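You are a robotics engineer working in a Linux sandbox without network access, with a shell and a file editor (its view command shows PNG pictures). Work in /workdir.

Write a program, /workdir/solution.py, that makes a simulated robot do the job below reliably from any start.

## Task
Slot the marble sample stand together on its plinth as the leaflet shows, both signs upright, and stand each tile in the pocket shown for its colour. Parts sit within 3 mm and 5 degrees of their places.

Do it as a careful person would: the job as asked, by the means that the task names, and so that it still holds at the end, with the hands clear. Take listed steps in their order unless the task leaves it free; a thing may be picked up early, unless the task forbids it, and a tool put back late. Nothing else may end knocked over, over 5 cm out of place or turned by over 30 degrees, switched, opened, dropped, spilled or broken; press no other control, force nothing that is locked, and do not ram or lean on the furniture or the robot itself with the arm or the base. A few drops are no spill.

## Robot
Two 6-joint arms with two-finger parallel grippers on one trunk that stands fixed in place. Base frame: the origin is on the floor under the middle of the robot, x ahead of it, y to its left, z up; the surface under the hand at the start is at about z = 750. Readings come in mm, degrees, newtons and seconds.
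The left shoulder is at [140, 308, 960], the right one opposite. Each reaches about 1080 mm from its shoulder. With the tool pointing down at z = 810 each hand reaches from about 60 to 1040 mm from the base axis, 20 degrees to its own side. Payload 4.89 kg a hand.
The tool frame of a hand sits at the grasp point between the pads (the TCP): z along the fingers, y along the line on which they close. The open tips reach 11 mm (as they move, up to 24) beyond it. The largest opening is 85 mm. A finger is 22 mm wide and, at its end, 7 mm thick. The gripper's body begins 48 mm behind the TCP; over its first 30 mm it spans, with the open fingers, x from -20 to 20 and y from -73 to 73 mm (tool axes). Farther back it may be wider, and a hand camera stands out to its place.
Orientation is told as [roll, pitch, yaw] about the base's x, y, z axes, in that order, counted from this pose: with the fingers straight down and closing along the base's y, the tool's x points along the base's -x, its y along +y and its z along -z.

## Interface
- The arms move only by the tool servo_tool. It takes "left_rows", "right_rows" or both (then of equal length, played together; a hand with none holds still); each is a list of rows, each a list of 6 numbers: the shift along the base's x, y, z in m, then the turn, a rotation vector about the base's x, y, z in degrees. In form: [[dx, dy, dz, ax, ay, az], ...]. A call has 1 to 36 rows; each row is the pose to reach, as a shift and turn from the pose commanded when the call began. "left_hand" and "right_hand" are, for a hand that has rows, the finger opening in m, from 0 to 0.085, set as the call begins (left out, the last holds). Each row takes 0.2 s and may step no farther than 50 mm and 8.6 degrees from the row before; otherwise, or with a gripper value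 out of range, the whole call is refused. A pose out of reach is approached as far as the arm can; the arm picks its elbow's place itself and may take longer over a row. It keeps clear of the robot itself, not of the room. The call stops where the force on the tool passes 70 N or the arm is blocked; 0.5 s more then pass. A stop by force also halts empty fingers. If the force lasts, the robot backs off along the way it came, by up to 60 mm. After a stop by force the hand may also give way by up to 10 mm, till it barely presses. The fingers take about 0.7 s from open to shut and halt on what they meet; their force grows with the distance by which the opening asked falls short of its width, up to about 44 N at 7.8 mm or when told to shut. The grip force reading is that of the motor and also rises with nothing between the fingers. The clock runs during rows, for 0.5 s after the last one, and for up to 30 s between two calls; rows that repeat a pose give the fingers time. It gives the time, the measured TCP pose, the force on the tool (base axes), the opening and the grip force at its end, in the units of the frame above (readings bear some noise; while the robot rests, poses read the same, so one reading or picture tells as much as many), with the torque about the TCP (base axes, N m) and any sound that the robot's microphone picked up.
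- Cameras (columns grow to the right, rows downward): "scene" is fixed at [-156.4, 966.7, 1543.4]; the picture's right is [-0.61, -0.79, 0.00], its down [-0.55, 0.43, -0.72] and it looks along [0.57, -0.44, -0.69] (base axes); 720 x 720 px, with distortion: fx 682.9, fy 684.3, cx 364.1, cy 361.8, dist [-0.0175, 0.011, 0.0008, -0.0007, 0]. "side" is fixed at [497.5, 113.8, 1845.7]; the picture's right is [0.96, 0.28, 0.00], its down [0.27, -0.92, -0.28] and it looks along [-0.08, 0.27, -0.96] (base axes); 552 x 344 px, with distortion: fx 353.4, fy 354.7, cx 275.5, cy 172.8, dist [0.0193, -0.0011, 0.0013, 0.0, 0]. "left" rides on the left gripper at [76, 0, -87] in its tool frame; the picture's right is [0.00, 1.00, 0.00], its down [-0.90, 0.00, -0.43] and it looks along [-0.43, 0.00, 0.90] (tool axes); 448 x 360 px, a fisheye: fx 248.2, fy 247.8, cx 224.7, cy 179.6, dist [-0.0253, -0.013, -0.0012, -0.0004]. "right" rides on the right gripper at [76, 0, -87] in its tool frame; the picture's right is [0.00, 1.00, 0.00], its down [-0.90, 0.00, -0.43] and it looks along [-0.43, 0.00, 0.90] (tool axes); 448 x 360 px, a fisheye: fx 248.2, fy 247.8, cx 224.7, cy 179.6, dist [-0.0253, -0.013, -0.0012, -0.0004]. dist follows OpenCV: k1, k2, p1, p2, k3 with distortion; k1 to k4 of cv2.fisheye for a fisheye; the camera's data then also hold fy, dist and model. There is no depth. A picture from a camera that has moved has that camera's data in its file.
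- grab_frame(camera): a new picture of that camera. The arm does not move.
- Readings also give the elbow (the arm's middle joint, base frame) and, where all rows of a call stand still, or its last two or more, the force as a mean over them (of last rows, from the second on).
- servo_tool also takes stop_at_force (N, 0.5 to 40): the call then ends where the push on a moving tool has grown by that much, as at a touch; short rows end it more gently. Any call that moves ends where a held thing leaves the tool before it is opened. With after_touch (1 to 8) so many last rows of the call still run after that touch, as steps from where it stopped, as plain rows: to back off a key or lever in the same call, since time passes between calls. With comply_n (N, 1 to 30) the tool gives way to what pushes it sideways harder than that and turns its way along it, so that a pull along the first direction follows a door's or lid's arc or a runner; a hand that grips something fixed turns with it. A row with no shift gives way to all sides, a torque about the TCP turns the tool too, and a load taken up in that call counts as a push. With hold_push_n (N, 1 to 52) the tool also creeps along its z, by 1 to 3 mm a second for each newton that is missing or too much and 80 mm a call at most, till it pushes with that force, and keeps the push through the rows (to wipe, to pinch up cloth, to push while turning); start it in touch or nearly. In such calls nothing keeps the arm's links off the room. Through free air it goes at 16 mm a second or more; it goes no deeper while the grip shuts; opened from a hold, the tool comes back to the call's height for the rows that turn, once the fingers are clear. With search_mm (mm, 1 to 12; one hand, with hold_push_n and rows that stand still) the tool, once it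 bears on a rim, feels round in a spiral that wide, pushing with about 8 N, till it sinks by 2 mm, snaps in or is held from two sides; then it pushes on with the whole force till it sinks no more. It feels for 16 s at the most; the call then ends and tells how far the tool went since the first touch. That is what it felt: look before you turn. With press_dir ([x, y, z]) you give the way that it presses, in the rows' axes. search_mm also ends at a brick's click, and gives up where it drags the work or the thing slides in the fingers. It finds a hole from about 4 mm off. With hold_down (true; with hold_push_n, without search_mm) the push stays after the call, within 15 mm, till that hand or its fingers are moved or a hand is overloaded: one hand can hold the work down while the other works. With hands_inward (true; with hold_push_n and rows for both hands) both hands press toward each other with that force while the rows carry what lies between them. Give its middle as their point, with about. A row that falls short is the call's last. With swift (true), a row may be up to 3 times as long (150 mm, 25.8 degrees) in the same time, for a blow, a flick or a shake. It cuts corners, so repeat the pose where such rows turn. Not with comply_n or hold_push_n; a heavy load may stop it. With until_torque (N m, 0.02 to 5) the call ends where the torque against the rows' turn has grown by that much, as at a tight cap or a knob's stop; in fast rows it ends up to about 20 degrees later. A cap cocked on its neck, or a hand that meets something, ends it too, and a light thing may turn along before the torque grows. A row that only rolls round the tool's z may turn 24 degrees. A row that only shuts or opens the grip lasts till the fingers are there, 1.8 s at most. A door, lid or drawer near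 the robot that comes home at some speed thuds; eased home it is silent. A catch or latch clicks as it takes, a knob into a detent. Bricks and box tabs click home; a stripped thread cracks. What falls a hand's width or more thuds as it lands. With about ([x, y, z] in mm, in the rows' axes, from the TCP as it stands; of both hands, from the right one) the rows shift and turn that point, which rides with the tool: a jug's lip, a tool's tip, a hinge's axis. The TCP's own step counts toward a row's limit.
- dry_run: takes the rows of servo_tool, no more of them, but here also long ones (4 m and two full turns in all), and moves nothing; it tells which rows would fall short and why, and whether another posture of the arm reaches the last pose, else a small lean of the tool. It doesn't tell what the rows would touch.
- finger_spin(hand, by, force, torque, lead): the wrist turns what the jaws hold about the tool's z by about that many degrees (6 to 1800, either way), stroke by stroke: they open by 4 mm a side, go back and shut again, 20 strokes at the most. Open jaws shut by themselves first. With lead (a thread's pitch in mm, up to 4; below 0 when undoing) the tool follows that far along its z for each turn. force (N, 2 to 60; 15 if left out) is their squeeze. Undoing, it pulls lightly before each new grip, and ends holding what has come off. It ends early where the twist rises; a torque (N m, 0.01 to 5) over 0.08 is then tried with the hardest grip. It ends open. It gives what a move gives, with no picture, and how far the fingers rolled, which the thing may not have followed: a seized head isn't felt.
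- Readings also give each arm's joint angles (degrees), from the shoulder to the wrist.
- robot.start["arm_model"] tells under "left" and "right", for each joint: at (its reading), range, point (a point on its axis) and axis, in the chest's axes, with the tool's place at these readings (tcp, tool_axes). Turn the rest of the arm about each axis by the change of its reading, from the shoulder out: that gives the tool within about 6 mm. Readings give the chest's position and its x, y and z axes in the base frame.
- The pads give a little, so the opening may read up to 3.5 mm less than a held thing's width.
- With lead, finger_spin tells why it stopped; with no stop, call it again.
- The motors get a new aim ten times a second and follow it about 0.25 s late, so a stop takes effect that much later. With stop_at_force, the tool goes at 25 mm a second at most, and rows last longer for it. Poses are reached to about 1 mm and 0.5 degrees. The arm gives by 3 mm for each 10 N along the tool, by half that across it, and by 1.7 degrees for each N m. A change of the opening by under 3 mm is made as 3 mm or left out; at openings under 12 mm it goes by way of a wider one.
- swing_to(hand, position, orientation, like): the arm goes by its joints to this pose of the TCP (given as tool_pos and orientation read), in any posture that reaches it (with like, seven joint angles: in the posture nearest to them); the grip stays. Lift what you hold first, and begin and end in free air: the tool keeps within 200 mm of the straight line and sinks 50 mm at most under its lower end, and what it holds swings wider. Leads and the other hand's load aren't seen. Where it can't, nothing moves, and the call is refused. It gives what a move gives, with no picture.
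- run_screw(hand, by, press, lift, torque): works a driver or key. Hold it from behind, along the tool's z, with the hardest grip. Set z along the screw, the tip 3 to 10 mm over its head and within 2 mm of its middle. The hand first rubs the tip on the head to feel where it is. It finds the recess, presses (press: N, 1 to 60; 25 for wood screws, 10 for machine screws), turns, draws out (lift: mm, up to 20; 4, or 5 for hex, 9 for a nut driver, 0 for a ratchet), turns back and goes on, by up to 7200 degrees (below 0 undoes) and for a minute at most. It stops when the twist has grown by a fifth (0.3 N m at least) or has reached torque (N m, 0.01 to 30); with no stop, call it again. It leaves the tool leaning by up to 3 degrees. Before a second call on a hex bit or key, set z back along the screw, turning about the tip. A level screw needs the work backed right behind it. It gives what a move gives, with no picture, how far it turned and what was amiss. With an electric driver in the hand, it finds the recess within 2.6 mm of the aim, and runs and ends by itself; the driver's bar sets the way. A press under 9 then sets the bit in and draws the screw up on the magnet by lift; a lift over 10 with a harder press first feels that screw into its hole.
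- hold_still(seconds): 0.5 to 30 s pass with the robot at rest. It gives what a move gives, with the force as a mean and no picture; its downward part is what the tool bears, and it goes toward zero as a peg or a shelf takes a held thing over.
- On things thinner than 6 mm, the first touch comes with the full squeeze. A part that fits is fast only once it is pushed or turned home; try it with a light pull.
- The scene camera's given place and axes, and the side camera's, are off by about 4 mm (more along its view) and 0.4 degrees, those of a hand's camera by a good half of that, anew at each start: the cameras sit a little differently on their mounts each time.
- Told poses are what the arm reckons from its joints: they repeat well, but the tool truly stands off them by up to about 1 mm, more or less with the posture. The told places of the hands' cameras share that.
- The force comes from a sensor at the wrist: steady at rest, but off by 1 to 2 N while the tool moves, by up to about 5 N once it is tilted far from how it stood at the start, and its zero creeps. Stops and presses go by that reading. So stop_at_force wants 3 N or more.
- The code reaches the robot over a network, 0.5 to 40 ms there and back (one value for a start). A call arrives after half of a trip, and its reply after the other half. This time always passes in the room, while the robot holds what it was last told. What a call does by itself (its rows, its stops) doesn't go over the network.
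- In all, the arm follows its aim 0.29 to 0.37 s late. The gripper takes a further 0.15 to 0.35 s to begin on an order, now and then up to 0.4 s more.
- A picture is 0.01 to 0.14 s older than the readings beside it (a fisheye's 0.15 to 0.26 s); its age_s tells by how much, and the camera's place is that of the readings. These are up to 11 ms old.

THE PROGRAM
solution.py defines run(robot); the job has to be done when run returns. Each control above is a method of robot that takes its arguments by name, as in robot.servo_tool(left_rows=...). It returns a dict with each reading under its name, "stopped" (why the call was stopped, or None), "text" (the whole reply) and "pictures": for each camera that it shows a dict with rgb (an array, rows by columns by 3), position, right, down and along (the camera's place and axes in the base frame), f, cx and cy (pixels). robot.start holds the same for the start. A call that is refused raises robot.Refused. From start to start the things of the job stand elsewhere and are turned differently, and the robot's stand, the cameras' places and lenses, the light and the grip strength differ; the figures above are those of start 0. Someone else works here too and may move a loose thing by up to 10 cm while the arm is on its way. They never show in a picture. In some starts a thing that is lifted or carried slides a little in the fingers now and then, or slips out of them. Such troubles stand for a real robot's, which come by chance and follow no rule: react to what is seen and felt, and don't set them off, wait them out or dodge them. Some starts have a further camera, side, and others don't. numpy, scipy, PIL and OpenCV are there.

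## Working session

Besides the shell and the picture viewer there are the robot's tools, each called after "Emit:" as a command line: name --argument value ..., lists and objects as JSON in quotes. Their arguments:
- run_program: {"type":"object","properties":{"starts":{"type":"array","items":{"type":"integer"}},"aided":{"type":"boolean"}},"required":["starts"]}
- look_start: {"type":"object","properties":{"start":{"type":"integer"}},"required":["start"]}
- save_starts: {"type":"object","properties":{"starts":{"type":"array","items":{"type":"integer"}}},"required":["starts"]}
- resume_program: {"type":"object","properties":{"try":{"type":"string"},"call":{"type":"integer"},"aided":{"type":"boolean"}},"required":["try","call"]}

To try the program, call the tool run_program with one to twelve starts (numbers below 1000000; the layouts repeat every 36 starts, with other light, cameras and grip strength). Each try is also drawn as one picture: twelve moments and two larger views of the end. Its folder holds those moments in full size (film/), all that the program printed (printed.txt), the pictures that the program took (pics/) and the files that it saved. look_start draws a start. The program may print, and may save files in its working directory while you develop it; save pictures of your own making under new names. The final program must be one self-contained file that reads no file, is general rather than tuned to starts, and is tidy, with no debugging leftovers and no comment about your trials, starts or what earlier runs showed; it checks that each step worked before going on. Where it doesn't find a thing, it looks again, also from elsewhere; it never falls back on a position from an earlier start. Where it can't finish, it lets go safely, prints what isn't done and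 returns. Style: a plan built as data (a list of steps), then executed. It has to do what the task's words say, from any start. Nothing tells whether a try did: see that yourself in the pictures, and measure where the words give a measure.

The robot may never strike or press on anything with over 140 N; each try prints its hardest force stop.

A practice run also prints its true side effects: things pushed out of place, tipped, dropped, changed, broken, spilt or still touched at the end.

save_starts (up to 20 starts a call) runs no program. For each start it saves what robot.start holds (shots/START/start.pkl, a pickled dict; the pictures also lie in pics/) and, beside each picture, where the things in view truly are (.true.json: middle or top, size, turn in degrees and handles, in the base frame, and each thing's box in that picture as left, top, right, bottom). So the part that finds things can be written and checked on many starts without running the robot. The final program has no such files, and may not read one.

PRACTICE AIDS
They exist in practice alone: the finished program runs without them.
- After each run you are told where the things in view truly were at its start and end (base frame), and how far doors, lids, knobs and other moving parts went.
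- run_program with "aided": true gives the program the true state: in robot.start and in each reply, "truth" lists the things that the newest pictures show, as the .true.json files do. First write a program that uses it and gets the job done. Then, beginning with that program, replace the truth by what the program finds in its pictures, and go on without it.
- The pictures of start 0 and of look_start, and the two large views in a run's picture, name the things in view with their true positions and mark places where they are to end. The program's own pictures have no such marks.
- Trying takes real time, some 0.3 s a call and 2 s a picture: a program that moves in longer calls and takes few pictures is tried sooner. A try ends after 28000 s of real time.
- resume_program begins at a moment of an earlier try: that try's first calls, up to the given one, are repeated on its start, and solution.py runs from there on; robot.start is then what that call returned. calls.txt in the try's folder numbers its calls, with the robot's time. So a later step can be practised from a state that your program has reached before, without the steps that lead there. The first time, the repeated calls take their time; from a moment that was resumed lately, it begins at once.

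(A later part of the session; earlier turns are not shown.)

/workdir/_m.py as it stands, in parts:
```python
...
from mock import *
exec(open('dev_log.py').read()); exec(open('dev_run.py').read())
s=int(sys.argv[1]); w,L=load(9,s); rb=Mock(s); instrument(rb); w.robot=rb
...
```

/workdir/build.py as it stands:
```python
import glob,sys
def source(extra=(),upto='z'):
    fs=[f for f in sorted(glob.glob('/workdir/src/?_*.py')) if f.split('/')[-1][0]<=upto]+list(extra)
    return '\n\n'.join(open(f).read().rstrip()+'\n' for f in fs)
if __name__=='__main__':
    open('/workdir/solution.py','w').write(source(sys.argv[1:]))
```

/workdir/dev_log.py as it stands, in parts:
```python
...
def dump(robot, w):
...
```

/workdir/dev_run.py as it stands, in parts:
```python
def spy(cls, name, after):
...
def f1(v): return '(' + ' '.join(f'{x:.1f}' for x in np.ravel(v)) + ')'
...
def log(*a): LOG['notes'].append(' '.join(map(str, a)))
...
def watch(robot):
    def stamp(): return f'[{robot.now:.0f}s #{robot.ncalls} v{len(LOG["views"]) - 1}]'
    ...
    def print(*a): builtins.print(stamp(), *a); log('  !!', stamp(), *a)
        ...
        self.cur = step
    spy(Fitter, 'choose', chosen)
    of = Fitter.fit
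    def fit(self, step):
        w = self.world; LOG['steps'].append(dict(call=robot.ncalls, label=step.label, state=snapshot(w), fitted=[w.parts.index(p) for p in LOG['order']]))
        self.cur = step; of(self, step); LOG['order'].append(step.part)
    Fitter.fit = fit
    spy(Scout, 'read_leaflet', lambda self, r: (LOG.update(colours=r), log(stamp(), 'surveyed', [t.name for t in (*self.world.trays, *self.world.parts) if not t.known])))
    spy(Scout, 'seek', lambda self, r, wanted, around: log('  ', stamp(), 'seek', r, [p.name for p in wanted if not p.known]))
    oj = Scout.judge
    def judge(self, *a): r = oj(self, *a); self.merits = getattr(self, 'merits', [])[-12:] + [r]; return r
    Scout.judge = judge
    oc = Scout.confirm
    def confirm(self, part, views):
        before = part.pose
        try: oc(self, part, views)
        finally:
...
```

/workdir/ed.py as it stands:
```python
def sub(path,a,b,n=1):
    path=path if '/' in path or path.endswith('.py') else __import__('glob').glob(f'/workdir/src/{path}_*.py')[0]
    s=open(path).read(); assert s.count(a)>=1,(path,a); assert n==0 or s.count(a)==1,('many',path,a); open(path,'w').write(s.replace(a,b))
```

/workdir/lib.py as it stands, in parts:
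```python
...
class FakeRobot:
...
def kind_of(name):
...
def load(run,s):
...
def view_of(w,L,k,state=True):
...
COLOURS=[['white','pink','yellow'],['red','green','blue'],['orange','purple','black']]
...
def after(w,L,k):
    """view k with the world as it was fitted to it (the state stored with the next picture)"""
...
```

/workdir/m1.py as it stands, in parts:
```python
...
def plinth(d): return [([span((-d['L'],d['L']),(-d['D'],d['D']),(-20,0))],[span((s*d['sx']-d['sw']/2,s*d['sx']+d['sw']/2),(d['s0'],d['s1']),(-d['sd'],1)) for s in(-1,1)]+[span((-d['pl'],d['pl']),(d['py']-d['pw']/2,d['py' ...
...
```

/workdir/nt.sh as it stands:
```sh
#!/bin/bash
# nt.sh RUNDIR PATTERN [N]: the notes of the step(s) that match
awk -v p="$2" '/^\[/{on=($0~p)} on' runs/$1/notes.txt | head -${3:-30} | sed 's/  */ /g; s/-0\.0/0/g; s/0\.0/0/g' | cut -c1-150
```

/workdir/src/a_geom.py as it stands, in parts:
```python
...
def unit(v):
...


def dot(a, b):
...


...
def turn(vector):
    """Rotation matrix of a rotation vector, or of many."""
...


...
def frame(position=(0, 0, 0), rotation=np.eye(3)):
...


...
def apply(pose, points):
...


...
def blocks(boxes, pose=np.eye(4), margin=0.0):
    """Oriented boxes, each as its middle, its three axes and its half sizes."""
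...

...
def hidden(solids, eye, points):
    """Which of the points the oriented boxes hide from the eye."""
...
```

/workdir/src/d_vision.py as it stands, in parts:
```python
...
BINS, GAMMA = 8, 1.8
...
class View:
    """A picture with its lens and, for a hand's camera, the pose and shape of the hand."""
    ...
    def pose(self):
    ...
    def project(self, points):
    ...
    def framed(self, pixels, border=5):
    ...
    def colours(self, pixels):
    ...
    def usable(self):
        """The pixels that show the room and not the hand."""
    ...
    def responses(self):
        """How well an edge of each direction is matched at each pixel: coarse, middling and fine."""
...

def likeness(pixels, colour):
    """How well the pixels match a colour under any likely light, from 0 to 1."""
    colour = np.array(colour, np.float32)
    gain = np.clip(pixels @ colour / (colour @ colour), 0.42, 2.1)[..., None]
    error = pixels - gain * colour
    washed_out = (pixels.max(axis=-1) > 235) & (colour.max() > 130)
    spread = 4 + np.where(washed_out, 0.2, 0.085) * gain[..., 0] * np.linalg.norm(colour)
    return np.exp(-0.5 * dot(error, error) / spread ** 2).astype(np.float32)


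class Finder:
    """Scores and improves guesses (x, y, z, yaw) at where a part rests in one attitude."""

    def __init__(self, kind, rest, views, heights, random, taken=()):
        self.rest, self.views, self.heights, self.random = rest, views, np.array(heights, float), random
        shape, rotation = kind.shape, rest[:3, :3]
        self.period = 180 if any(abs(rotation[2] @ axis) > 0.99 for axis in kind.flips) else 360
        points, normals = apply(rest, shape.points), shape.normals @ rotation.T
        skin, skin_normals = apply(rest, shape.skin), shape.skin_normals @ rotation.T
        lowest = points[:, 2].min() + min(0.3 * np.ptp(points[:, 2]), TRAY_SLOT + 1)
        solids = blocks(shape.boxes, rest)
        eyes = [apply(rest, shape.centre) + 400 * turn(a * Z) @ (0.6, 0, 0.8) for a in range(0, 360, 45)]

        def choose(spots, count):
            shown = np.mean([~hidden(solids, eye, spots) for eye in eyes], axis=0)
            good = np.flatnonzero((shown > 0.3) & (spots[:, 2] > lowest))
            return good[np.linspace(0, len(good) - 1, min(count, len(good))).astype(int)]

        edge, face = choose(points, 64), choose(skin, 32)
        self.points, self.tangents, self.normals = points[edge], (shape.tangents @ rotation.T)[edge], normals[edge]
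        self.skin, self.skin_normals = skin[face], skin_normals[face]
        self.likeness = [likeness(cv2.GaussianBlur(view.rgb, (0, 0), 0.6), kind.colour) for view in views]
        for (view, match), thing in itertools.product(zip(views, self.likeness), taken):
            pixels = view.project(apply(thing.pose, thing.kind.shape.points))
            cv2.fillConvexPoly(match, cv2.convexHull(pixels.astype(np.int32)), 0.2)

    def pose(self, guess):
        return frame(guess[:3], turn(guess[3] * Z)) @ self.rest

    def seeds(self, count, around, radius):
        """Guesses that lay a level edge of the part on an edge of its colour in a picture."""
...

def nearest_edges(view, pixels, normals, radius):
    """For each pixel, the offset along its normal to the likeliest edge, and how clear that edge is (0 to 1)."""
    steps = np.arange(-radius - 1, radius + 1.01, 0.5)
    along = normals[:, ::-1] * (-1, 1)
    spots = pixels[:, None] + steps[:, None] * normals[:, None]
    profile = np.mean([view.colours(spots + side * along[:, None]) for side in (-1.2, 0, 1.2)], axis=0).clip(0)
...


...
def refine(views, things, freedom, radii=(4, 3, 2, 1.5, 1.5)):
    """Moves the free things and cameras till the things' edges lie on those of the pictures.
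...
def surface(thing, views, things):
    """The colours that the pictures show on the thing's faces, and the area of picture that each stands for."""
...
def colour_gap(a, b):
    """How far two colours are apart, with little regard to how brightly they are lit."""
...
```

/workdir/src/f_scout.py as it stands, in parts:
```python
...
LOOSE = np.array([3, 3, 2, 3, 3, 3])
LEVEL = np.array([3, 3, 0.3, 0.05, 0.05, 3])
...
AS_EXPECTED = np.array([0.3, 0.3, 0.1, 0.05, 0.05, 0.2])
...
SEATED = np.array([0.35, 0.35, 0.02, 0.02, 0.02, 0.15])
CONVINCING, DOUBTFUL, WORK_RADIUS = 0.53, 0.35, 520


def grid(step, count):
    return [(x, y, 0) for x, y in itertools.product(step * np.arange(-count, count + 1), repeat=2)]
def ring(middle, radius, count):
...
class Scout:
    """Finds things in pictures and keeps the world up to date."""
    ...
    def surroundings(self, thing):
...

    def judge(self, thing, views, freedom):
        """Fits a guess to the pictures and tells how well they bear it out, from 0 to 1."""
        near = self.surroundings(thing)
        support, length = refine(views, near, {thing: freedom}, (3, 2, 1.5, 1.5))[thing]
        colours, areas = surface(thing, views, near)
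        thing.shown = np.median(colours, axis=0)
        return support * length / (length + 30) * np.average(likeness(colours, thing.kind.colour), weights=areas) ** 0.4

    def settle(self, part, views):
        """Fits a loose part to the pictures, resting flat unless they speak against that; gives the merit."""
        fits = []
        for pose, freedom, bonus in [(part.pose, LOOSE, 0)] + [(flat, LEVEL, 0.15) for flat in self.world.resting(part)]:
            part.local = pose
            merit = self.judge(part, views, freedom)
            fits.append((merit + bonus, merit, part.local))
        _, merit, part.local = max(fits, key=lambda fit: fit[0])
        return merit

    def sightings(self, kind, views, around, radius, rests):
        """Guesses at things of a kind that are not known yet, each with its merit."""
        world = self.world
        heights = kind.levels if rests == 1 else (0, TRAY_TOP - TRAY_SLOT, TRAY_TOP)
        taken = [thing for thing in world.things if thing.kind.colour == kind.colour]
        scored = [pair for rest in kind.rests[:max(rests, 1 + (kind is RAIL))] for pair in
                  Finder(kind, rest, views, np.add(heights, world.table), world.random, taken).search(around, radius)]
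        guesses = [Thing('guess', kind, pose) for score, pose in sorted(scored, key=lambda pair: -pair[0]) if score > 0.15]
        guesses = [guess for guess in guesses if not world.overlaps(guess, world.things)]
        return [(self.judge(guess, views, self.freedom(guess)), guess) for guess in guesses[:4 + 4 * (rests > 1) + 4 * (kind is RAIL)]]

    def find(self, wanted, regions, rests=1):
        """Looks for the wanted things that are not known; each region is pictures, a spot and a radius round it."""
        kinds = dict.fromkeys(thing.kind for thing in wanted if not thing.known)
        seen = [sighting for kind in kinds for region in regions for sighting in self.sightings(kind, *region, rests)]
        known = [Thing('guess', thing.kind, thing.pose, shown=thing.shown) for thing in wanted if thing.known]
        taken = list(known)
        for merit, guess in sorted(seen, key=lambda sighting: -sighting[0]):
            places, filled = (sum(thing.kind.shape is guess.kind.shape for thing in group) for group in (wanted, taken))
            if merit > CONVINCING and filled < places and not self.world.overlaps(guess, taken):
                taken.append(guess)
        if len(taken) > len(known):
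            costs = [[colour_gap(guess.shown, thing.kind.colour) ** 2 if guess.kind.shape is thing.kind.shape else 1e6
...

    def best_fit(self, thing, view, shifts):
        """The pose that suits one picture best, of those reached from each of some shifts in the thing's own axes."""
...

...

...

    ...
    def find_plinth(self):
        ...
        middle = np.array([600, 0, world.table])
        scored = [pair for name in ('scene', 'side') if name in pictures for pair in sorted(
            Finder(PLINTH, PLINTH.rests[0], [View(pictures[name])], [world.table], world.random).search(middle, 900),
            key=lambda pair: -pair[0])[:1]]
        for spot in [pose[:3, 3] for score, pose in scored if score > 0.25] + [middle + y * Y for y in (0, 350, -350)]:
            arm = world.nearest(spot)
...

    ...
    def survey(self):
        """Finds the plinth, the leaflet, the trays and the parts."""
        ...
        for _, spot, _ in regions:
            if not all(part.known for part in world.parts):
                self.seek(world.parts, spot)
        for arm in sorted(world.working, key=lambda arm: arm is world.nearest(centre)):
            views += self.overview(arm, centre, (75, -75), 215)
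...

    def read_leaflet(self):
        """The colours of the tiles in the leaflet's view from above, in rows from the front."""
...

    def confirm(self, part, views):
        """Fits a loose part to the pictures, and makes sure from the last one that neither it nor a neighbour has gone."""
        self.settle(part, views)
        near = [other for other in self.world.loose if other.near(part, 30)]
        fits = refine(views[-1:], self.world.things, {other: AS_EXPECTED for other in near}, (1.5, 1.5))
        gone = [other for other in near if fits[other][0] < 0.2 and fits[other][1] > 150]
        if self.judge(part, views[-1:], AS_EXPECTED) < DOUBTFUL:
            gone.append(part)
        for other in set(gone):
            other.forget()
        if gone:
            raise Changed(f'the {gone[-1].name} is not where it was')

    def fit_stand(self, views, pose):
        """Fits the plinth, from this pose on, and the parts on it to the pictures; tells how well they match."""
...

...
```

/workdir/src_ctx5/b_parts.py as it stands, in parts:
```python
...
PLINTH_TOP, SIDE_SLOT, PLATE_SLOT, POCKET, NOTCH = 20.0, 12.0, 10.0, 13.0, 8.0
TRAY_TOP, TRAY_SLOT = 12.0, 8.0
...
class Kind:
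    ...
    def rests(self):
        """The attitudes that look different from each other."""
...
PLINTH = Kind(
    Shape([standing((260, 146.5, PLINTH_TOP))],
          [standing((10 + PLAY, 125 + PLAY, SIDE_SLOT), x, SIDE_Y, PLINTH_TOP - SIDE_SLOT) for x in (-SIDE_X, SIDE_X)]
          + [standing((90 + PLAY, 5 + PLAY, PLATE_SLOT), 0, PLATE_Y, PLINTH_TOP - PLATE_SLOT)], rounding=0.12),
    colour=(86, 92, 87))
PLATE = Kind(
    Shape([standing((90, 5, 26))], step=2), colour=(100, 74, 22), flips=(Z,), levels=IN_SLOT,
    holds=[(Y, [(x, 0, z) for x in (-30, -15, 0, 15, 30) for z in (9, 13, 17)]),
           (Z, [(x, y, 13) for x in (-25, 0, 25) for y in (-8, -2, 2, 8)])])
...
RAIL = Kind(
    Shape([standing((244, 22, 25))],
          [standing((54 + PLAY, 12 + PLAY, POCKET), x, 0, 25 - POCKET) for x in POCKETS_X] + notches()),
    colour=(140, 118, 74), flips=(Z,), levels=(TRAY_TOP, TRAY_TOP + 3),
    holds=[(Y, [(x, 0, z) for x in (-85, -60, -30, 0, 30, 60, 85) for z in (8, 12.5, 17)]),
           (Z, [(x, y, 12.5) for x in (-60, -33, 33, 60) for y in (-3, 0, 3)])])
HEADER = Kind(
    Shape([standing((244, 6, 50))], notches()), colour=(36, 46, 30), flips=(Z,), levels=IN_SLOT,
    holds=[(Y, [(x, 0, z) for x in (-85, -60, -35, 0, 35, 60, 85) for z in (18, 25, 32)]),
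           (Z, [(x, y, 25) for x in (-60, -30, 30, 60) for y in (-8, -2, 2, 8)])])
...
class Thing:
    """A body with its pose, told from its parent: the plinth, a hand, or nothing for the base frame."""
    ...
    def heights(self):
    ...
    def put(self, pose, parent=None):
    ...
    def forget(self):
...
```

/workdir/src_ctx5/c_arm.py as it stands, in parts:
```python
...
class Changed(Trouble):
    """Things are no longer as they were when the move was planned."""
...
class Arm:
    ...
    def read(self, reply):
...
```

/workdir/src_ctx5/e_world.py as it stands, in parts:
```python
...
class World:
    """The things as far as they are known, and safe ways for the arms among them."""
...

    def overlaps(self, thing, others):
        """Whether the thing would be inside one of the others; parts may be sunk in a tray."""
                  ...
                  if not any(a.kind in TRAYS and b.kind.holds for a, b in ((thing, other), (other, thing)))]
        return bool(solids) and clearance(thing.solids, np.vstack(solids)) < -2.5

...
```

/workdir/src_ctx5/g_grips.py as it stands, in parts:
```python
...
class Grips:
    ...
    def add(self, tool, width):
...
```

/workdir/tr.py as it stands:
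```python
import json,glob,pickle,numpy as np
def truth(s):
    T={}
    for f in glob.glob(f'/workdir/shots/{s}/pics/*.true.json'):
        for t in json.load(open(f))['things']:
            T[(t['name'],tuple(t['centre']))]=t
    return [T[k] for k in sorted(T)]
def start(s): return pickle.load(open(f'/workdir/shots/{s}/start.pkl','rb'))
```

View /workdir/v/a.png

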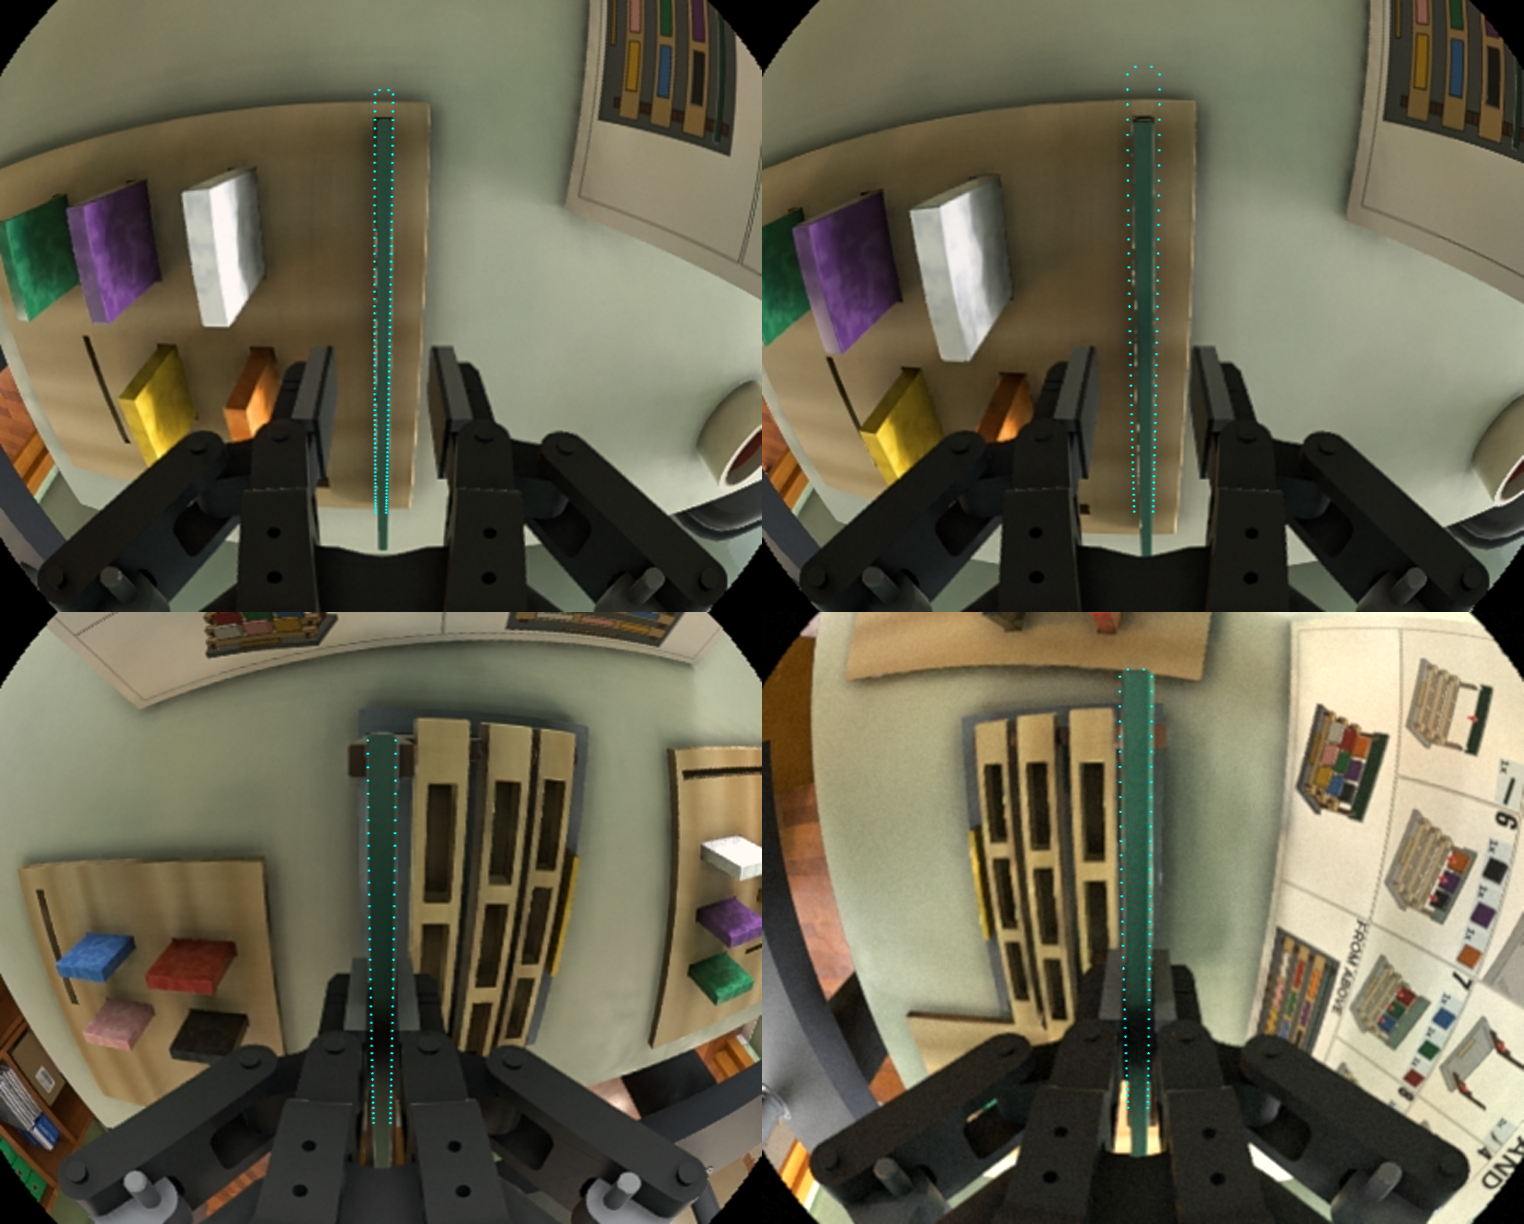

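```bash
cd /workdir; cat > _col.py <<'E'
from lib import *
import collections
D=collections.defaultdict(list)
for s in (0,1,2,3,5,7,9,11,14,19,26,30):
    w,L=load(14,s); per=collections.defaultdict(list)
    for k in range(10,len(L['views']),2):
        v=after(w,L,k); T=L['views'][k]['truth'] or []
        things=w.things; solids=np.vstack([t.solids for t in things]+[v.fingers])
        for p in w.parts:
            if not p.known or isinstance(p.parent,Arm): continue
            if p.kind is not PLATE and not any(kind_of(t['name']) is p.kind and np.linalg.norm(p.centre-t['centre'])<2.5 for t in T): continue
            sh=p.kind.shape; P=apply(p.pose,sh.skin); N=sh.skin_normals@p.pose[:3,:3].T; px=v.project(P)
            ok=np.flatnonzero(v.framed(px)&(dot(N,unit(v.eye-P))>.4)&(P[:,2]>p.floor))
            if not len(ok) or np.linalg.norm(v.eye-p.centre)>330: continue
            ok=ok[~hidden(solids,v.eye,P[ok])]
            for top in (0,1):
                i=ok[(N[ok,2]>.7)==top]
                if len(i)>5: per[p.name,top].append(np.median(v.colours(px[i]),0))
    for key,c in per.items(): D[key].append((s,np.array(c)))
pickle.dump(dict(D),open('/tmp/col.pkl','wb'))
for n in dict.fromkeys(p.name for p in w.parts):
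    kind=next(p.kind for p in w.parts if p.name==n); o=f'{n[:8]:9s}{str(kind.colour):16s}'
    for top in (0,1):
        c=np.vstack([x for _,x in D[n,top]]); lk=likeness(c.astype(np.float32),kind.colour)
        o+=f' {"top" if top else "side"} {np.median(c,0).round().astype(int)} like {np.percentile(lk,10):.2f}/{np.median(lk):.2f}'
    print(o)
E
python _col.py
```

```text
brass pl (100, 74, 22)    side [57 44 11] like 0.27/0.92 top [116  94  28] like 0.70/0.89
header s (36, 46, 30)     side [29 40 27] like 0.75/0.93 top [48 67 53] like 0.50/0.67
side     (60, 39, 22)     side [38 26 15] like 0.53/0.96 top [46 35 22] like 0.50/0.80
rail     (140, 118, 74)   side [70 56 33] like 0.00/0.83 top [118 101  64] like 0.90/0.98
white ti (160, 145, 122)  side [117 107  88] like 0.84/0.96 top [205 208 194] like 0.63/0.71
pink til (175, 125, 110)  side [140  93  82] like 0.76/0.94 top [179 135 121] like 0.87/0.95
yellow t (165, 132, 36)   side [115  85  19] like 0.73/0.91 top [192 162  54] like 0.64/0.87
red tile (112, 40, 26)    side [83 31 19] like 0.76/0.95 top [117  53  41] like 0.20/0.56
green ti (46, 90, 56)     side [30 51 28] like 0.41/0.84 top [ 49 101  65] like 0.77/0.91
blue til (54, 74, 105)    side [42 60 84] like 0.53/0.94 top [ 62  93 130] like 0.74/0.93
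orange t (150, 80, 25)    side [113  58  18] like 0.62/0.94 top [130  78  32] like 0.33/0.74
purple t (82, 56, 86)     side [47 30 41] like 0.13/0.83 top [86 63 92] like 0.80/0.96
black ti (42, 41, 33)     side [28 24 16] like 0.40/0.75 top [36 37 31] like 0.74/0.90
```

```bash
cd /workdir; cat > _col2.py <<'E'
from lib import *
D=pickle.load(open('/tmp/col.pkl','rb')); w,L=load(14,0)
names=list(dict.fromkeys(p.name for p in w.parts)); K={p.name:p.kind for p in w.parts}
def lk(px,colour,cool,add,lo,hi,tol):
    out=[]
    for c in (np.array(colour,float),np.array(colour)*cool+add):
        g=np.clip(px@c/(c@c),lo,hi)[:,None]; e=px-g*c
        wo=(px.max(-1)>235)&(max(colour)>130); sp=4+np.where(wo,.2,tol)*g[:,0]*np.linalg.norm(c)
        out.append(np.exp(-.5*dot(e,e)/sp**2))
    return np.max(out,0)
for par in [((1,1,1),0,.42,2.1,.085),((.9,1,1.1),6,.36,2.5,.085),((.9,1,1.1),10,.36,2.5,.08),((.85,1,1.15),8,.33,2.7,.075),((.85,1,1.1),12,.33,2.7,.075)]:
    o=[];cross=[]
    for n in names:
        o.append('/'.join(f"{np.percentile(lk(np.vstack([x for _,x in D[n,t]]),K[n].colour,*par),7)*100:.0f}" for t in (0,1)))
        cross+=[lk(np.vstack([x for t in (0,1) for _,x in D[m,t]]),K[n].colour,*par).mean() for m in names if m!=n]
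    print(par,' '.join(o),f'cross {np.mean(cross):.3f}')
print([ (s,np.median(x,0).astype(int).tolist()) for s,x in D['header sign',1]])
E
python _col2.py
```

```text
((1, 1, 1), 0, 0.42, 2.1, 0.085) 16/68 71/46 36/45 0/88 79/61 73/86 64/62 68/16 35/74 40/72 37/27 2/74 14/72 cross 0.104
((0.9, 1, 1.1), 6, 0.36, 2.5, 0.085) 46/87 87/75 72/85 0/93 91/96 74/91 71/85 83/57 42/78 49/87 68/60 13/79 33/92 cross 0.151
((0.9, 1, 1.1), 10, 0.36, 2.5, 0.08) 51/84 84/75 71/86 0/92 90/96 72/90 68/87 82/68 40/74 47/82 64/67 11/79 32/91 cross 0.147
((0.85, 1, 1.15), 8, 0.33, 2.7, 0.075) 52/81 86/75 82/85 1/88 84/85 71/83 70/81 81/76 38/73 50/85 65/68 21/75 38/90 cross 0.153
((0.85, 1, 1.1), 12, 0.33, 2.7, 0.075) 57/80 85/74 81/84 1/89 87/93 71/83 70/81 80/78 38/72 50/84 64/72 21/76 37/92 cross 0.155
[(0, [35, 48, 34]), (1, [50, 72, 56]), (2, [40, 60, 44]), (3, [58, 85, 66]), (5, [41, 61, 47]), (7, [46, 65, 50]), (9, [48, 69, 53]), (11, [53, 75, 56]), (14, [55, 74, 58]), (19, [42, 64, 46]), (26, [59, 75, 58]), (30, [49, 71, 56])]
```

```bash
cd /workdir; python - <<'E'
from ed import sub
s=open('src/d_vision.py').read()
a=s.index('def likeness'); b=s.index('def nearest_edges')
s=s[:a]+'''def likeness(pixels, colour):
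    """How well the pixels match a colour, from 0 to 1, under any likely light: warm from the side or cool from above."""
    washed_out, errors = (pixels.max(axis=-1) > 235) & (max(colour) > 130), []
    for lit in np.float32([colour, np.multiply(colour, (0.9, 1, 1.1)) + 10]):
        gain = np.clip(pixels @ lit / (lit @ lit), 0.38, 2.4)
        error = pixels - gain[..., None] * lit
        errors.append(dot(error, error) / (4 + np.where(washed_out, 0.2, 0.08) * gain * np.linalg.norm(lit)) ** 2)
    return np.exp(-0.5 * np.minimum(*errors)).astype(np.float32)


class Finder:
    """Scores and improves guesses at where a part rests in one attitude or, if it may lean, near that attitude.

    A guess holds the middle's x and y, the height of the lowest corner, the yaw, and the lean about x and y.
    """

    def __init__(self, kind, rest, views, heights, random, taken=(), lean=0.0):
        self.views, self.heights, self.random, self.lean = views, np.array(heights, float), random, lean
        shape, rotation = kind.shape, rest[:3, :3]
        self.rest = frame(-rotation @ shape.centre, rotation)
        self.period = 180 if any(abs(rotation[2] @ axis) > 0.99 for axis in kind.flips) else 360
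        points, skin, self.corners = (apply(self.rest, spots) for spots in (shape.points, shape.skin, shape.corners))
        self.levers = np.abs(self.corners).max(axis=0)[[[0, 1], [1, 2], [0, 2]]].max(axis=1)
        lowest = points[:, 2].min() + min(0.3 * np.ptp(points[:, 2]), TRAY_SLOT + 1)
        solids = blocks(shape.boxes, self.rest)
        eyes = [400 * turn(a * Z) @ (0.6, 0, 0.8) for a in range(0, 360, 45)]

        def choose(spots, count):
            shown = np.mean([~hidden(solids, eye, spots) for eye in eyes], axis=0)
            good = np.flatnonzero((shown > 0.3) & (spots[:, 2] > lowest))
            return good[np.linspace(0, len(good) - 1, min(count, len(good))).astype(int)]

        edge, face = choose(points, 64), choose(skin, 32)
        self.points, self.tangents, self.normals = points[edge], shape.tangents[edge] @ rotation.T, shape.normals[edge] @ rotation.T
        self.skin, self.skin_normals = skin[face], shape.skin_normals[face] @ rotation.T
        self.likeness = [likeness(cv2.GaussianBlur(view.rgb, (0, 0), 0.6), kind.colour) for view in views]
        for (view, match), thing in itertools.product(zip(views, self.likeness), taken):
            pixels = view.project(apply(thing.pose, thing.kind.shape.points))
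            cv2.fillConvexPoly(match, cv2.convexHull(pixels.astype(np.int32)), 0.2)

    def frames(self, guesses):
        """The rotations and middles that the guesses stand for."""
        rotations = turn(guesses[:, 3:4] * Z) @ turn(guesses[:, 4:] @ np.array([X, Y]))
        return rotations, guesses[:, :3] - (rotations[:, 2] @ self.corners.T).min(axis=1, keepdims=True) * Z

    def seeds(self, count, around, radius):
        """Guesses that lay a level edge of the part on an edge of its colour in a picture."""
        seeds = [np.zeros((0, 6))]
        for view, match in zip(self.views, self.likeness):
            strength, angle = view.edges
            weight = strength * cv2.dilate(match, np.ones((5, 5), np.uint8)) ** 2
            v, u = np.nonzero(weight > 0.1)
            pixels = np.column_stack([u, v]).astype(float)
            along = np.column_stack([-np.sin(angle[v, u]), np.cos(angle[v, u])])
            rays, beside = view.rays(pixels), view.rays(pixels + along)
            rays, beside = (r / np.maximum(-r[:, 2:], 1e-3) for r in (rays, beside))
            ground = view.eye + rays * (view.eye[2] - self.heights[0] - self.corners[:, 2].max())
            weight = weight[v, u] * (np.linalg.norm(ground[:, :2] - around[:2], axis=1) < radius + self.levers.max())
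            if weight.sum() < 3:
                continue
            number = int(count * min(weight.sum() / 100, 1))
            i = self.random.choice(len(weight), number, p=weight / weight.sum())
            j = self.random.choice(np.flatnonzero(np.abs(self.tangents[:, 2]) < 0.01), number)
            way = beside[i] - rays[i]
            yaw = np.degrees(np.arctan2(way[:, 1], way[:, 0]) - np.arctan2(self.tangents[j, 1], self.tangents[j, 0]))
            guesses = np.column_stack([np.zeros((number, 2)), self.random.choice(self.heights, number),
                                       yaw + 180 * self.random.integers(2, size=number),
                                       self.tangents[j, :2] * self.lean * self.random.uniform(-1, 1, (number, 1))])
            rotations, middles = self.frames(guesses)
            spots = middles + dot(rotations, self.points[j, None])
            guesses[:, :2] = (view.eye + rays[i] * (view.eye[2] - spots[:, 2:]) - spots)[:, :2]
            guesses = guesses[np.linalg.norm(guesses[:, :2] - around[:2], axis=1) < radius]
            seeds.append(guesses[np.argsort(-self.score(guesses, 0, [view]))[:count // 15]])
        return np.vstack(seeds)

    def score(self, guesses, level, only=None):
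        """The share of the part's edges and faces that the pictures bear out."""
        rotations, middles = map(np.float32, self.frames(guesses))
        sums = np.zeros((4, len(guesses)))

        def placed(points):
            return np.tensordot(rotations, points.astype(np.float32), (2, 1)).transpose(0, 2, 1) + middles[:, None]

        points, ahead, skin = placed(self.points), placed(self.points + self.tangents), placed(self.skin)
        for view, match in zip(self.views, self.likeness):
            if only and view not in only:
                continue
            eye = np.einsum('nji,nj->ni', rotations, view.eye - middles)
            size = np.array(match.shape[::-1]) - 1

            def look_up(pixels, facing):
                u, v = np.moveaxis(np.clip(pixels + 0.5, 0, size).astype(np.int32), -1, 0)
                return v, u, facing & view.usable[v, u] & (u > 0) & (v > 0) & (u < size[0]) & (v < size[1])

            pixels = view.project(points)
            way = view.project(ahead) - pixels
            distance = np.linalg.norm(eye, axis=1)[:, None]
            fronts = [eye @ n.T - dot(n, self.points) > 0.02 * distance for n in self.normals.transpose(1, 0, 2)]
            v, u, seen = look_up(pixels, fronts[0] | fronts[1])
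            direction = np.rint(np.arctan2(way[..., 0], -way[..., 1]) * (BINS / np.pi)).astype(np.int32) % BINS
            weight = seen * np.hypot(way[..., 0], way[..., 1]) * np.where(fronts[0] & fronts[1], 0.5, 1)
            sums[:2] += dot(weight, view.responses[level][v, u, direction]) / 255, weight.sum(axis=1)
            facing = (eye @ self.skin_normals.T - dot(self.skin_normals, self.skin)) / distance
            v, u, seen = look_up(view.project(skin), facing > 0.2)
            weight = seen * facing * view.focal[0] / distance
            sums[2:] += dot(weight, match[v, u]), weight.sum(axis=1)
        return sums[0] / (sums[1] + 0.08 * len(self.points)) * np.sqrt(sums[2] / (sums[3] + 0.02 * len(self.skin)))

    def search(self, around, radius):
        """The best few poses, each with its score, the best first."""
        guesses = self.seeds(24000 if self.lean else 6000, around, radius)
        if not len(guesses):
            return []
        scale = np.array([1, 1, 0.5, *57 / self.levers]) * (np.arange(6) < (6 if self.lean else 4))
        for level, keep, spread in ((0, 40, 6), (0, 24, 4), (1, 12, 3), (1, 8, 2), (2, 6, 1.2), (2, 6, 0.6)):
            guesses = self.distinct(guesses, self.score(guesses, level), keep)
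            for _ in range(6 if self.lean else 2):
                steps = self.random.normal(size=(len(guesses), 30, 6)) * spread * scale
                steps *= self.random.random(steps.shape) < 0.55
                steps[:, 0] = 0
                tried = guesses[:, None] + steps
                resting = self.heights[np.abs(tried[..., 2:3] - self.heights).argmin(axis=-1)]
                tried[..., 2] = np.clip(tried[..., 2], resting - 1, resting + 2)
                best = self.score(tried.reshape(-1, 6), level).reshape(len(guesses), -1).argmax(axis=1)
                guesses = tried[np.arange(len(tried)), best]
        scores, (rotations, middles) = self.score(guesses, 2), self.frames(guesses)
        return [(scores[k], frame(middles[k], rotations[k]) @ self.rest) for k in np.argsort(-scores)]

    def distinct(self, guesses, scores, keep):
        guesses, kept = guesses[np.argsort(-scores)], []
        while len(guesses) and len(kept) < keep:
            kept.append(guesses[0])
            apart = guesses - guesses[0]
            turned = np.abs(np.sin(np.radians(apart[:, 3:] * (180 / self.period, 0.5, 0.5)))) @ self.levers
            guesses = guesses[np.linalg.norm(apart[:, :3], axis=1) + turned > 6 + 0.06 * self.levers[0]]
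        return np.array(kept)


'''+s[b:]
open('src/d_vision.py','w').write(s)
E
grep -n "last_seen\|rests=\|rests " src/*.py dev_*.py | head -30; ./nt.sh 014_start7 'purple|red|black' 60 | grep -v "give\|stand 0" | head -50
```

```text
src/b_parts.py:125:    last_seen: np.ndarray = None
src/b_parts.py:161:        self.last_seen, self.local, self.parent = self.centre, None, None
src/c_arm.py:141:        """Goes through the poses, one a row, and rests for so many rows; tells why it was stopped, if it was."""
src/d_vision.py:135:    """Scores and improves guesses at where a part rests in one attitude or, if it may lean, near that attitude.
src/e_world.py:54:        """The pose close to the part's own in which it rests flat on the table, on a tray or in a tray's slot, if any."""
src/f_scout.py:54:        heights = kind.levels if rests == 1 else (0, TRAY_TOP - TRAY_SLOT, TRAY_TOP)
src/f_scout.py:60:        return [(self.judge(guess, views, self.freedom(guess)), guess) for guess in guesses[:4 + 4 * (rests > 1) + 4 * (kind is RAIL)]]
src/f_scout.py:62:    def find(self, wanted, regions, rests=1):
src/f_scout.py:95:        return any(self.find(wanted, [(self.views_of(spot), spot, 250)], rests=6)
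src/f_scout.py:222:            if not part.known and part.last_seen is not None:
src/f_scout.py:223:                self.seek(self.world.unfitted, part.last_seen)
[429s #243 v66] the black tile l final c0.5 w54 drop0 tip (0 -3.0 30) way (0 0.1 -1.0)
 [434s #245 v67] confirm 0.66 (0.1 -0.4 0)(0 0 0) z4.0 tilt0 ERR(0.8 -0.4 0)t0/0
 [436s #247 v68] confirm 0.76 (-0.5 0.6 0.1)(0 0 0) z4.1 tilt0 ERR(0.3 0.2 0.1)t0/0
 [442s #250 v68] held w54.1 F (-0.5 1.6 -0.3)
 [446s #252 v69] in hand 0.75 (0.1 0.1 -0.1)(0 0.1 0) ERR(-0.4 0.5 -0.1)t0/0
 [448s #254 v70] in hand 0.74 (-0.1 0 -0.1)(0 0.1 0) ERR(-0.3 -0.1 0)t0/0
 [454s #258 v71] in hand 0.68 (0.1 0 0.1)(0 -0.1 0) ERR(-0.1 0.7 0.4)t0/0
 [458s #261 v72] seat the black tile True 0.80/0.80 (0.6 0 0)(0 0 -0.1) ERR(-0.4 0.5 0.5)t0/0
[458s #261 v72] the purple tile l final c4.6 w54 drop8 tip (0 -3.0 48.0) way (0 0 -1.0)
 [462s #263 v73] confirm 0.58 (0.3 0.3 0)(0 0 -0.2) z4.0 tilt0 ERR(-0.3 1.3 0)t0/0
 [464s #265 v74] confirm 0.69 (-0.1 -0.1 0)(0 0 0.2) z4.0 tilt0 ERR(-0.4 1.2 0)t0/0
 [468s #268 v74] held w54.1 F (-0.2 0 -0.8)
 !! [471s #269 v74] [471s #269] stopped: stopped in row 10 (left hand): the held thing left the tool; the commanded pose is now the measured one
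 !! [471s #269 v74] the purple tile: the left arm was stopped: stopped in row 10 (left hand): the held thing left the tool; the commanded pose is now 
 [479s #274 v76] seek True []
[479s #274 v76] the purple tile l STAGE c10.3 w54 drop0 tip (0 0 36.0) way (0 -0.9 -0.4)
 [484s #276 v77] confirm 0.75 (-0.5 0.7 -0.2)(1.0 0 -0.1) z0.1 tilt0 ERR(0.1 0.1 -0.2)t90/0
 [485s #278 v78] confirm 0.75 (-0.1 0 0.1)(0 0 0) z0.1 tilt0 ERR(0 0.1 -0.1)t90/0
 [490s #281 v78] held w54.1 F (0.1 -0.9 -0.3)
 [495s #283 v79] in hand 0.78 (-1.9 0 2.3)(0 3.5 -0.1) ERR(-0.3 1.9 0.2)t176/0 ERR(-0.3 -0.2 -1.3)t176/3
 [497s #285 v80] in hand 0.85 (0.1 0 -0.1)(0 0 0) ERR(-0.1 -0.4 -1.2)t179/0
 !! [501s #286 v80] [501s #286] stopped: stopped in row 15 (left hand): the force on the tool changed by as much as was asked; the commanded pose now 
[505s #288 v80] the purple tile l final c4.6 w54 drop8 tip (0 -3.0 48.0) way (0 0 -1.0)
 [512s #291 v81] confirm 0.73 (-0.1 0.5 -0.4)(0 0 0.4) z0 tilt0 ERR(-0.3 -0.5 0)t180/0
 [514s #293 v82] confirm 0.71 (0 0 0)(0 0 -0.1) z0 tilt0 ERR(-0.3 -0.5 0)t180/0
 [518s #296 v82] held w54.1 F (0 0.5 -1.2)
 [526s #299 v83] in hand 0.77 (0 0.1 -0.2)(0 0.2 0) ERR(0 -0.3 0)t180/0
 [528s #301 v84] in hand 0.76 (0 0 0.1)(0.1 -0.1 0) ERR(-0.2 0.4 0.2)t180/0
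 [533s #305 v85] in hand 0.73 (-0.2 0 0)(-0.1 -0.2 0) ERR(0.2 0.2 0.9)t180/0
 [536s #308 v86] seat the purple tile True 0.76/0.76 (0.4 0.1 0)(0 0 0) ERR(0 0 0.4)t180/0
[536s #308 v86] the red tile l final c0.2 w54 drop0 tip (0 0 30) way (0 0.1 -1.0)
 [541s #310 v87] confirm 0.70 (-0.1 -0.1 -0.1)(0 0 -0.2) z4.0 tilt0 ERR(0.4 0 0)t0/0
 [543s #312 v88] confirm 0.82 (0 0.2 0)(0 0 0.1) z4.0 tilt0 ERR(0.4 0.2 0)t0/0
 [548s #315 v88] held w54.1 F (-0.5 0.8 -1.7)
 !! [552s #316 v88] [552s #316] stopped: stopped in row 13 (left hand): the held thing left the tool; the commanded pose is now the measured one
 !! [552s #316 v88] the red tile: the left arm was stopped: stopped in row 13 (left hand): the held thing left the tool; the commanded pose is now the
 [612s #356 v106] seek False ['red tile']
 !! [612s #356 v106] the red tile: no way is found to take the red tile
 [678s #395 v124] seek False ['red tile']
 !! [678s #395 v124] the red tile: no way is found to take the red tile
 [747s #437 v142] seek False ['red tile']
 !! [747s #437 v142] the red tile: no way is found to take the red tile
 [812s #475 v160] seek False ['red tile']
 !! [812s #475 v160] the red tile: no way is found to take the red tile
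```

```bash
cd /workdir; python - <<'E'
from ed import sub
s=open('src/f_scout.py').read()
a=s.index('    def judge('); b=s.index('    def best_fit')
s=s[:a]+'''    def judge(self, thing, views, freedom):
        """Fits a guess to the pictures and tells how well they bear it out, from 0 to 1."""
        near = self.surroundings(thing)
        support, length = refine(views, near, {thing: freedom}, (3, 2, 1.5, 1.5))[thing]
        colours, areas = surface(thing, views, near)
        thing.shown = np.median(colours, axis=0)
        return support * length / (length + 30) * np.average(likeness(colours, thing.kind.colour), weights=areas) ** 0.4

    def settle(self, part, views):
        """Fits a loose part to the pictures, resting flat unless they speak against that; gives the merit."""
        def fit(pose, freedom, bonus):
            part.local = pose
            merit = self.judge(part, views, freedom)
            return merit + bonus, merit, part.local, freedom

        fits = [(part.pose, LOOSE, 0)] + [(flat, LEVEL, 0.15) for flat in self.world.resting(part)]
        _, merit, pose, freedom = max((fit(*start) for start in fits), key=lambda result: result[0])
        fits = [fit(pose @ frame(shift * X), freedom, -0.02) for shift in (-15, -10, -5, 5, 10, 15) if part.kind in (RAIL, HEADER)]
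        _, merit, part.local, _ = max([(merit, merit, pose, freedom)] + fits, key=lambda result: result[0])
        return merit

    def sightings(self, kind, views, around, radius, fallen):
        """Guesses at things of a kind that are not known yet, each with its merit; fallen ones may lie in any way."""
        world, found = self.world, []
        taken = [thing for thing in world.things if thing.kind.colour == kind.colour]
        for heights, lean in ((SURFACES, 0), (ANY_HEIGHT, 50)) if fallen else ((kind.levels, 0),):
            scored = [pair for rest in kind.rests[:6 if fallen else 1 + (kind is RAIL)] for pair in
                      Finder(kind, rest, views, np.add(heights, world.table), world.random, taken, lean).search(around, radius)]
            guesses = [Thing('guess', kind, pose) for score, pose in sorted(scored, key=lambda pair: -pair[0]) if score > 0.15]
            guesses = [guess for guess in guesses if not world.overlaps(guess, world.things, 5)]
            found += [(self.judge(guess, views, self.freedom(guess)), guess) for guess in guesses[:4 + 4 * fallen + 4 * (kind is RAIL)]]
        return [(merit, guess) for merit, guess in found if not world.overlaps(guess, world.things)]

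    def find(self, wanted, regions, fallen=False):
        """Looks for the wanted things that are not known; each region is pictures, a spot and a radius round it."""
        kinds = dict.fromkeys(thing.kind for thing in wanted if not thing.known)
        seen = [sighting for kind in kinds for region in regions for sighting in self.sightings(kind, *region, fallen)]
        known = [Thing('guess', thing.kind, thing.pose, shown=thing.shown) for thing in wanted if thing.known]
        taken = list(known)
        for merit, guess in sorted(seen, key=lambda sighting: -sighting[0]):
            places, filled = (sum(thing.kind.shape is guess.kind.shape for thing in group) for group in (wanted, taken))
            if merit > CONVINCING and filled < places and not self.world.overlaps(guess, taken):
                taken.append(guess)
        if len(taken) > len(known):
            costs = [[colour_gap(guess.shown, thing.kind.colour) ** 2 if guess.kind.shape is thing.kind.shape else 1e6
                      for thing in wanted] for guess in taken]
            for thing in wanted:
                thing.local = None
            for i, j in zip(*linear_sum_assignment(costs)):
                wanted[j].put(taken[i].pose)
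                wanted[j].shown = taken[i].shown
            return self.find(wanted, regions, fallen)
        return all(thing.known for thing in wanted)

    def forget_absent(self, things, views):
        """Forgets those of the things that ought to show plainly in the pictures and don't, and gives them."""
        fits = refine(views, self.world.things, {thing: AS_EXPECTED for thing in things}, (1.5, 1.5)) if things else {}
        absent = [thing for thing in things if fits[thing][0] < 0.2 and fits[thing][1] > 150]
        for thing in absent:
            thing.forget()
        return absent

    def views_of(self, spot, distance=310, heading=None, arms=None):
        """Two pictures of a spot, from opposite sides."""
        aside = 0.3 * turn((self.world.random.uniform(0, 360) if heading is None else heading) * Z) @ X
        views = [self.world.inspect(spot, distance, arms, sight=unit(sign * aside - Z)) for sign in (-1, 1)]
        return [view for view in views if view]

    def seek(self, around):
        """Looks for lost parts at a spot, then round it, then all over the work."""
        world = self.world
        around = np.array([*around[:2], world.table + 20])
        spots = [around, around, *ring(around, 170, 5), *(thing.centre for thing in (*world.trays, world.plinth) if thing.known)]
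        for spot in (spot for spot in spots if np.linalg.norm(spot - world.plinth.centre) < WORK_RADIUS):
            views = self.views_of(spot)
            self.forget_absent(world.loose + [tray for tray in world.trays if tray.known], views)
            lost = [part for part in world.unfitted if not part.known]
            self.find(world.trays, [(views, spot, 250)])
            self.find(world.unfitted, [(views, spot, 250)], fallen=True)
            for part in (part for part in lost if part.known):
                self.settle(part, views)
            if world.surveyed:
                return

'''+s[b:]
s=s.replace('''            if not all(part.known for part in world.parts):
                self.seek(world.parts, spot)
''','''            if not world.surveyed:
                self.seek(spot)
''').replace('''                self.seek(self.world.unfitted, part.last_seen)''','''                self.seek(part.last_seen)''')
a=s.index('    def confirm('); b=s.index('    def fit_stand')
s=s[:a]+'''    def confirm(self, part, views):
        """Fits a loose part to the pictures, and makes sure from the last one that neither it nor a neighbour has gone."""
        self.settle(part, views)
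        gone = self.forget_absent([other for other in self.world.loose if other is not part and other.near(part, 30)], views[-1:])
        if self.judge(part, views[-1:], AS_EXPECTED) < DOUBTFUL:
            part.forget()
            gone.append(part)
        if gone:
            raise Changed(f'the {gone[-1].name} is not where it was')

'''+s[b:]
s=s.replace('''CONVINCING, DOUBTFUL, WORK_RADIUS = 0.53, 0.35, 520
''','''CONVINCING, DOUBTFUL, WORK_RADIUS = 0.53, 0.35, 520
SURFACES = (0, TRAY_TOP - TRAY_SLOT, TRAY_TOP, PLINTH_TOP)
ANY_HEIGHT = 10 * SURFACES + tuple(range(0, 130, 3))
''')
s=s.replace('''        scored = [pair for name in ('scene', 'side') if name in pictures for pair in sorted(
            Finder(PLINTH, PLINTH.rests[0], [View(pictures[name])], [world.table], world.random).search(middle, 900),
            key=lambda pair: -pair[0])[:1]]
''','''        scored = [pair for name in ('scene', 'side') if name in pictures for pair in
                  Finder(PLINTH, PLINTH.rests[0], [View(pictures[name])], [world.table], world.random).search(middle, 900)[:1]]
''')
open('src/f_scout.py','w').write(s)
sub('src/e_world.py','def overlaps(self, thing, others):','def overlaps(self, thing, others, depth=2.5):')
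sub('src/e_world.py','np.vstack(solids)) < -2.5','np.vstack(solids)) < -depth')
sub('dev_run.py',"""spy(Scout, 'seek', lambda self, r, wanted, around: log('  ', stamp(), 'seek', r, [p.name for p in wanted if not p.known]))""",
"""spy(Scout, 'seek', lambda self, r, around: log('  ', stamp(), 'seek', [p.name for p in (*self.world.trays, *self.world.parts) if not p.known]))""")
E
cat > _s.py <<'E'
# _s.py RUN START... : replay of the survey on logged pictures
from lib import *
def errs(w,T):
    o=[]
    for p in [w.plinth]+w.parts:
        if not p.known: o.append(p.name+' ?'); continue
        c=[x for x in T if kind_of(x['name']) is p.kind]
        if c:
            x=min(c,key=lambda x:np.linalg.norm(p.centre-x['centre'])); d=(p.centre-x['centre'])@p.pose[:3,:3]
            if np.abs(d).max()>1.7: o.append(p.name.split()[0]+f1(d))
    return ' '.join(o+['tray ?' for t in w.trays if not t.known])
run=int(sys.argv[1])
for s in map(int,sys.argv[2:]):
    L=pickle.load(open(f'runs/{run:03d}_start{s}/log.pkl','rb')); w=World(FakeRobot(L['start'])); sc=Scout(w); it=iter(range(999)); w.random=np.random.default_rng(int(os.environ.get('SEED',0)))
    def inspect(*a,**k): return view_of(w,L,next(it),False)
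    w.inspect=inspect; sc.seek=lambda spot: print('   SEEK',[p.name for p in w.parts if not p.known]); t0=time.time(); M=[]
    os_=sc.settle
    def settle(p,v): m=os_(p,v); M.append(m); return m
    sc.settle=settle
    try: sc.survey(); c=sc.read_leaflet()==COLOURS
    except Trouble as e: c=e
    print(s,f'{time.time()-t0:.0f}s',c,next(it),f'merit {min(M):.2f}/{np.median(M):.2f}',errs(w,L['start']['truth']),flush=True)
E
(python _s.py 14 11 30 2 0 1 3 > /tmp/h1.txt 2>&1 &  python _s.py 14 7 9 26 5 14 19 > /tmp/h2.txt 2>&1; wait); cat /tmp/h1.txt /tmp/h2.txt | tail -40
```

```text
11 22s the leaflet cannot be read 18 merit 0.62/0.73 
30 22s True 13 merit 0.67/0.77 
   SEEK ['side', 'side', 'rail', 'rail', 'yellow tile', 'blue tile', 'orange tile', 'purple tile']
   SEEK ['side', 'side', 'rail', 'rail', 'yellow tile', 'blue tile', 'orange tile', 'purple tile']
2 23s True 9 merit 0.35/0.69 header(-1.4 2.1 -0.0) side ? side ? rail(-3.5 8.6 -4.1) rail ? rail ? yellow tile ? blue tile ? orange tile ? purple tile ?
0 21s True 9 merit 0.69/0.77 header(-0.4 -2.3 -0.1) rail(0.2 3.7 -0.8) white(-0.2 2.0 -0.0) blue(-1.0 1.7 -0.0)
1 21s True 13 merit 0.67/0.77 
3 18s True 12 merit 0.65/0.72 rail(2.9 3.1 4.9)
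7 17s True 9 merit 0.65/0.76 
9 24s False 14 merit 0.61/0.74 
26 18s True 9 merit 0.67/0.77 
5 22s True 13 merit 0.70/0.77 
14 18s True 9 merit 0.65/0.75 
19 17s True 9 merit 0.68/0.77 
```

```bash
cd /workdir; for s in 11 30 2 0 1 3 7 9 26 5 14 19; do echo -n "$s: "; grep -m1 -B3 surveyed runs/014_start$s/notes.txt | tr '\n' ' ' | cut -c1-200; echo; done; python - <<'E'
from lib import *
for s in (3,0,2):
    w,L=load(14,s); print(s,[(t['centre'],t['yaw'],t['tilt'],t['foot_top_z']) for t in L['start']['truth'] if 'rail' in t['name']])
E
```

```text
11: [91s #40 v14] surveyed [] 

30: [93s #38 v12] surveyed [] 

2: [63s #24 v8] surveyed [] 

0: [59s #22 v8] surveyed [] 

1: [87s #37 v12] surveyed [] 

3: [58s #22 v8] surveyed [] 

7: [54s #21 v8] surveyed [] 

9: [97s #42 v14] surveyed [] 

26: [61s #24 v8] surveyed [] 

5: [89s #37 v12] surveyed [] 

14: [58s #22 v8] surveyed [] 

19: [56s #21 v8] surveyed [] 

3 [([327.0, 771.0, 772.0], 101.0, 12, [750.0, 794.0]), ([422.0, 693.0, 774.0], -97.0, 0, [762.0, 787.0]), ([351.0, 189.0, 774.0], 102.0, 0, [762.0, 787.0])]
0 [([334.0, 684.0, 774.0], -115.0, 0, [762.0, 787.0]), ([661.0, 746.0, 761.0], 94.0, 90, [750.0, 772.0]), ([344.0, 180.0, 774.0], -97.0, 0, [762.0, 787.0])]
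2 [([452.0, 693.0, 774.0], 86.0, 0, [762.0, 787.0]), ([501.0, 697.0, 774.0], -93.0, 0, [762.0, 787.0]), ([402.0, 195.0, 761.0], 86.0, 90, [750.0, 772.0])]
```

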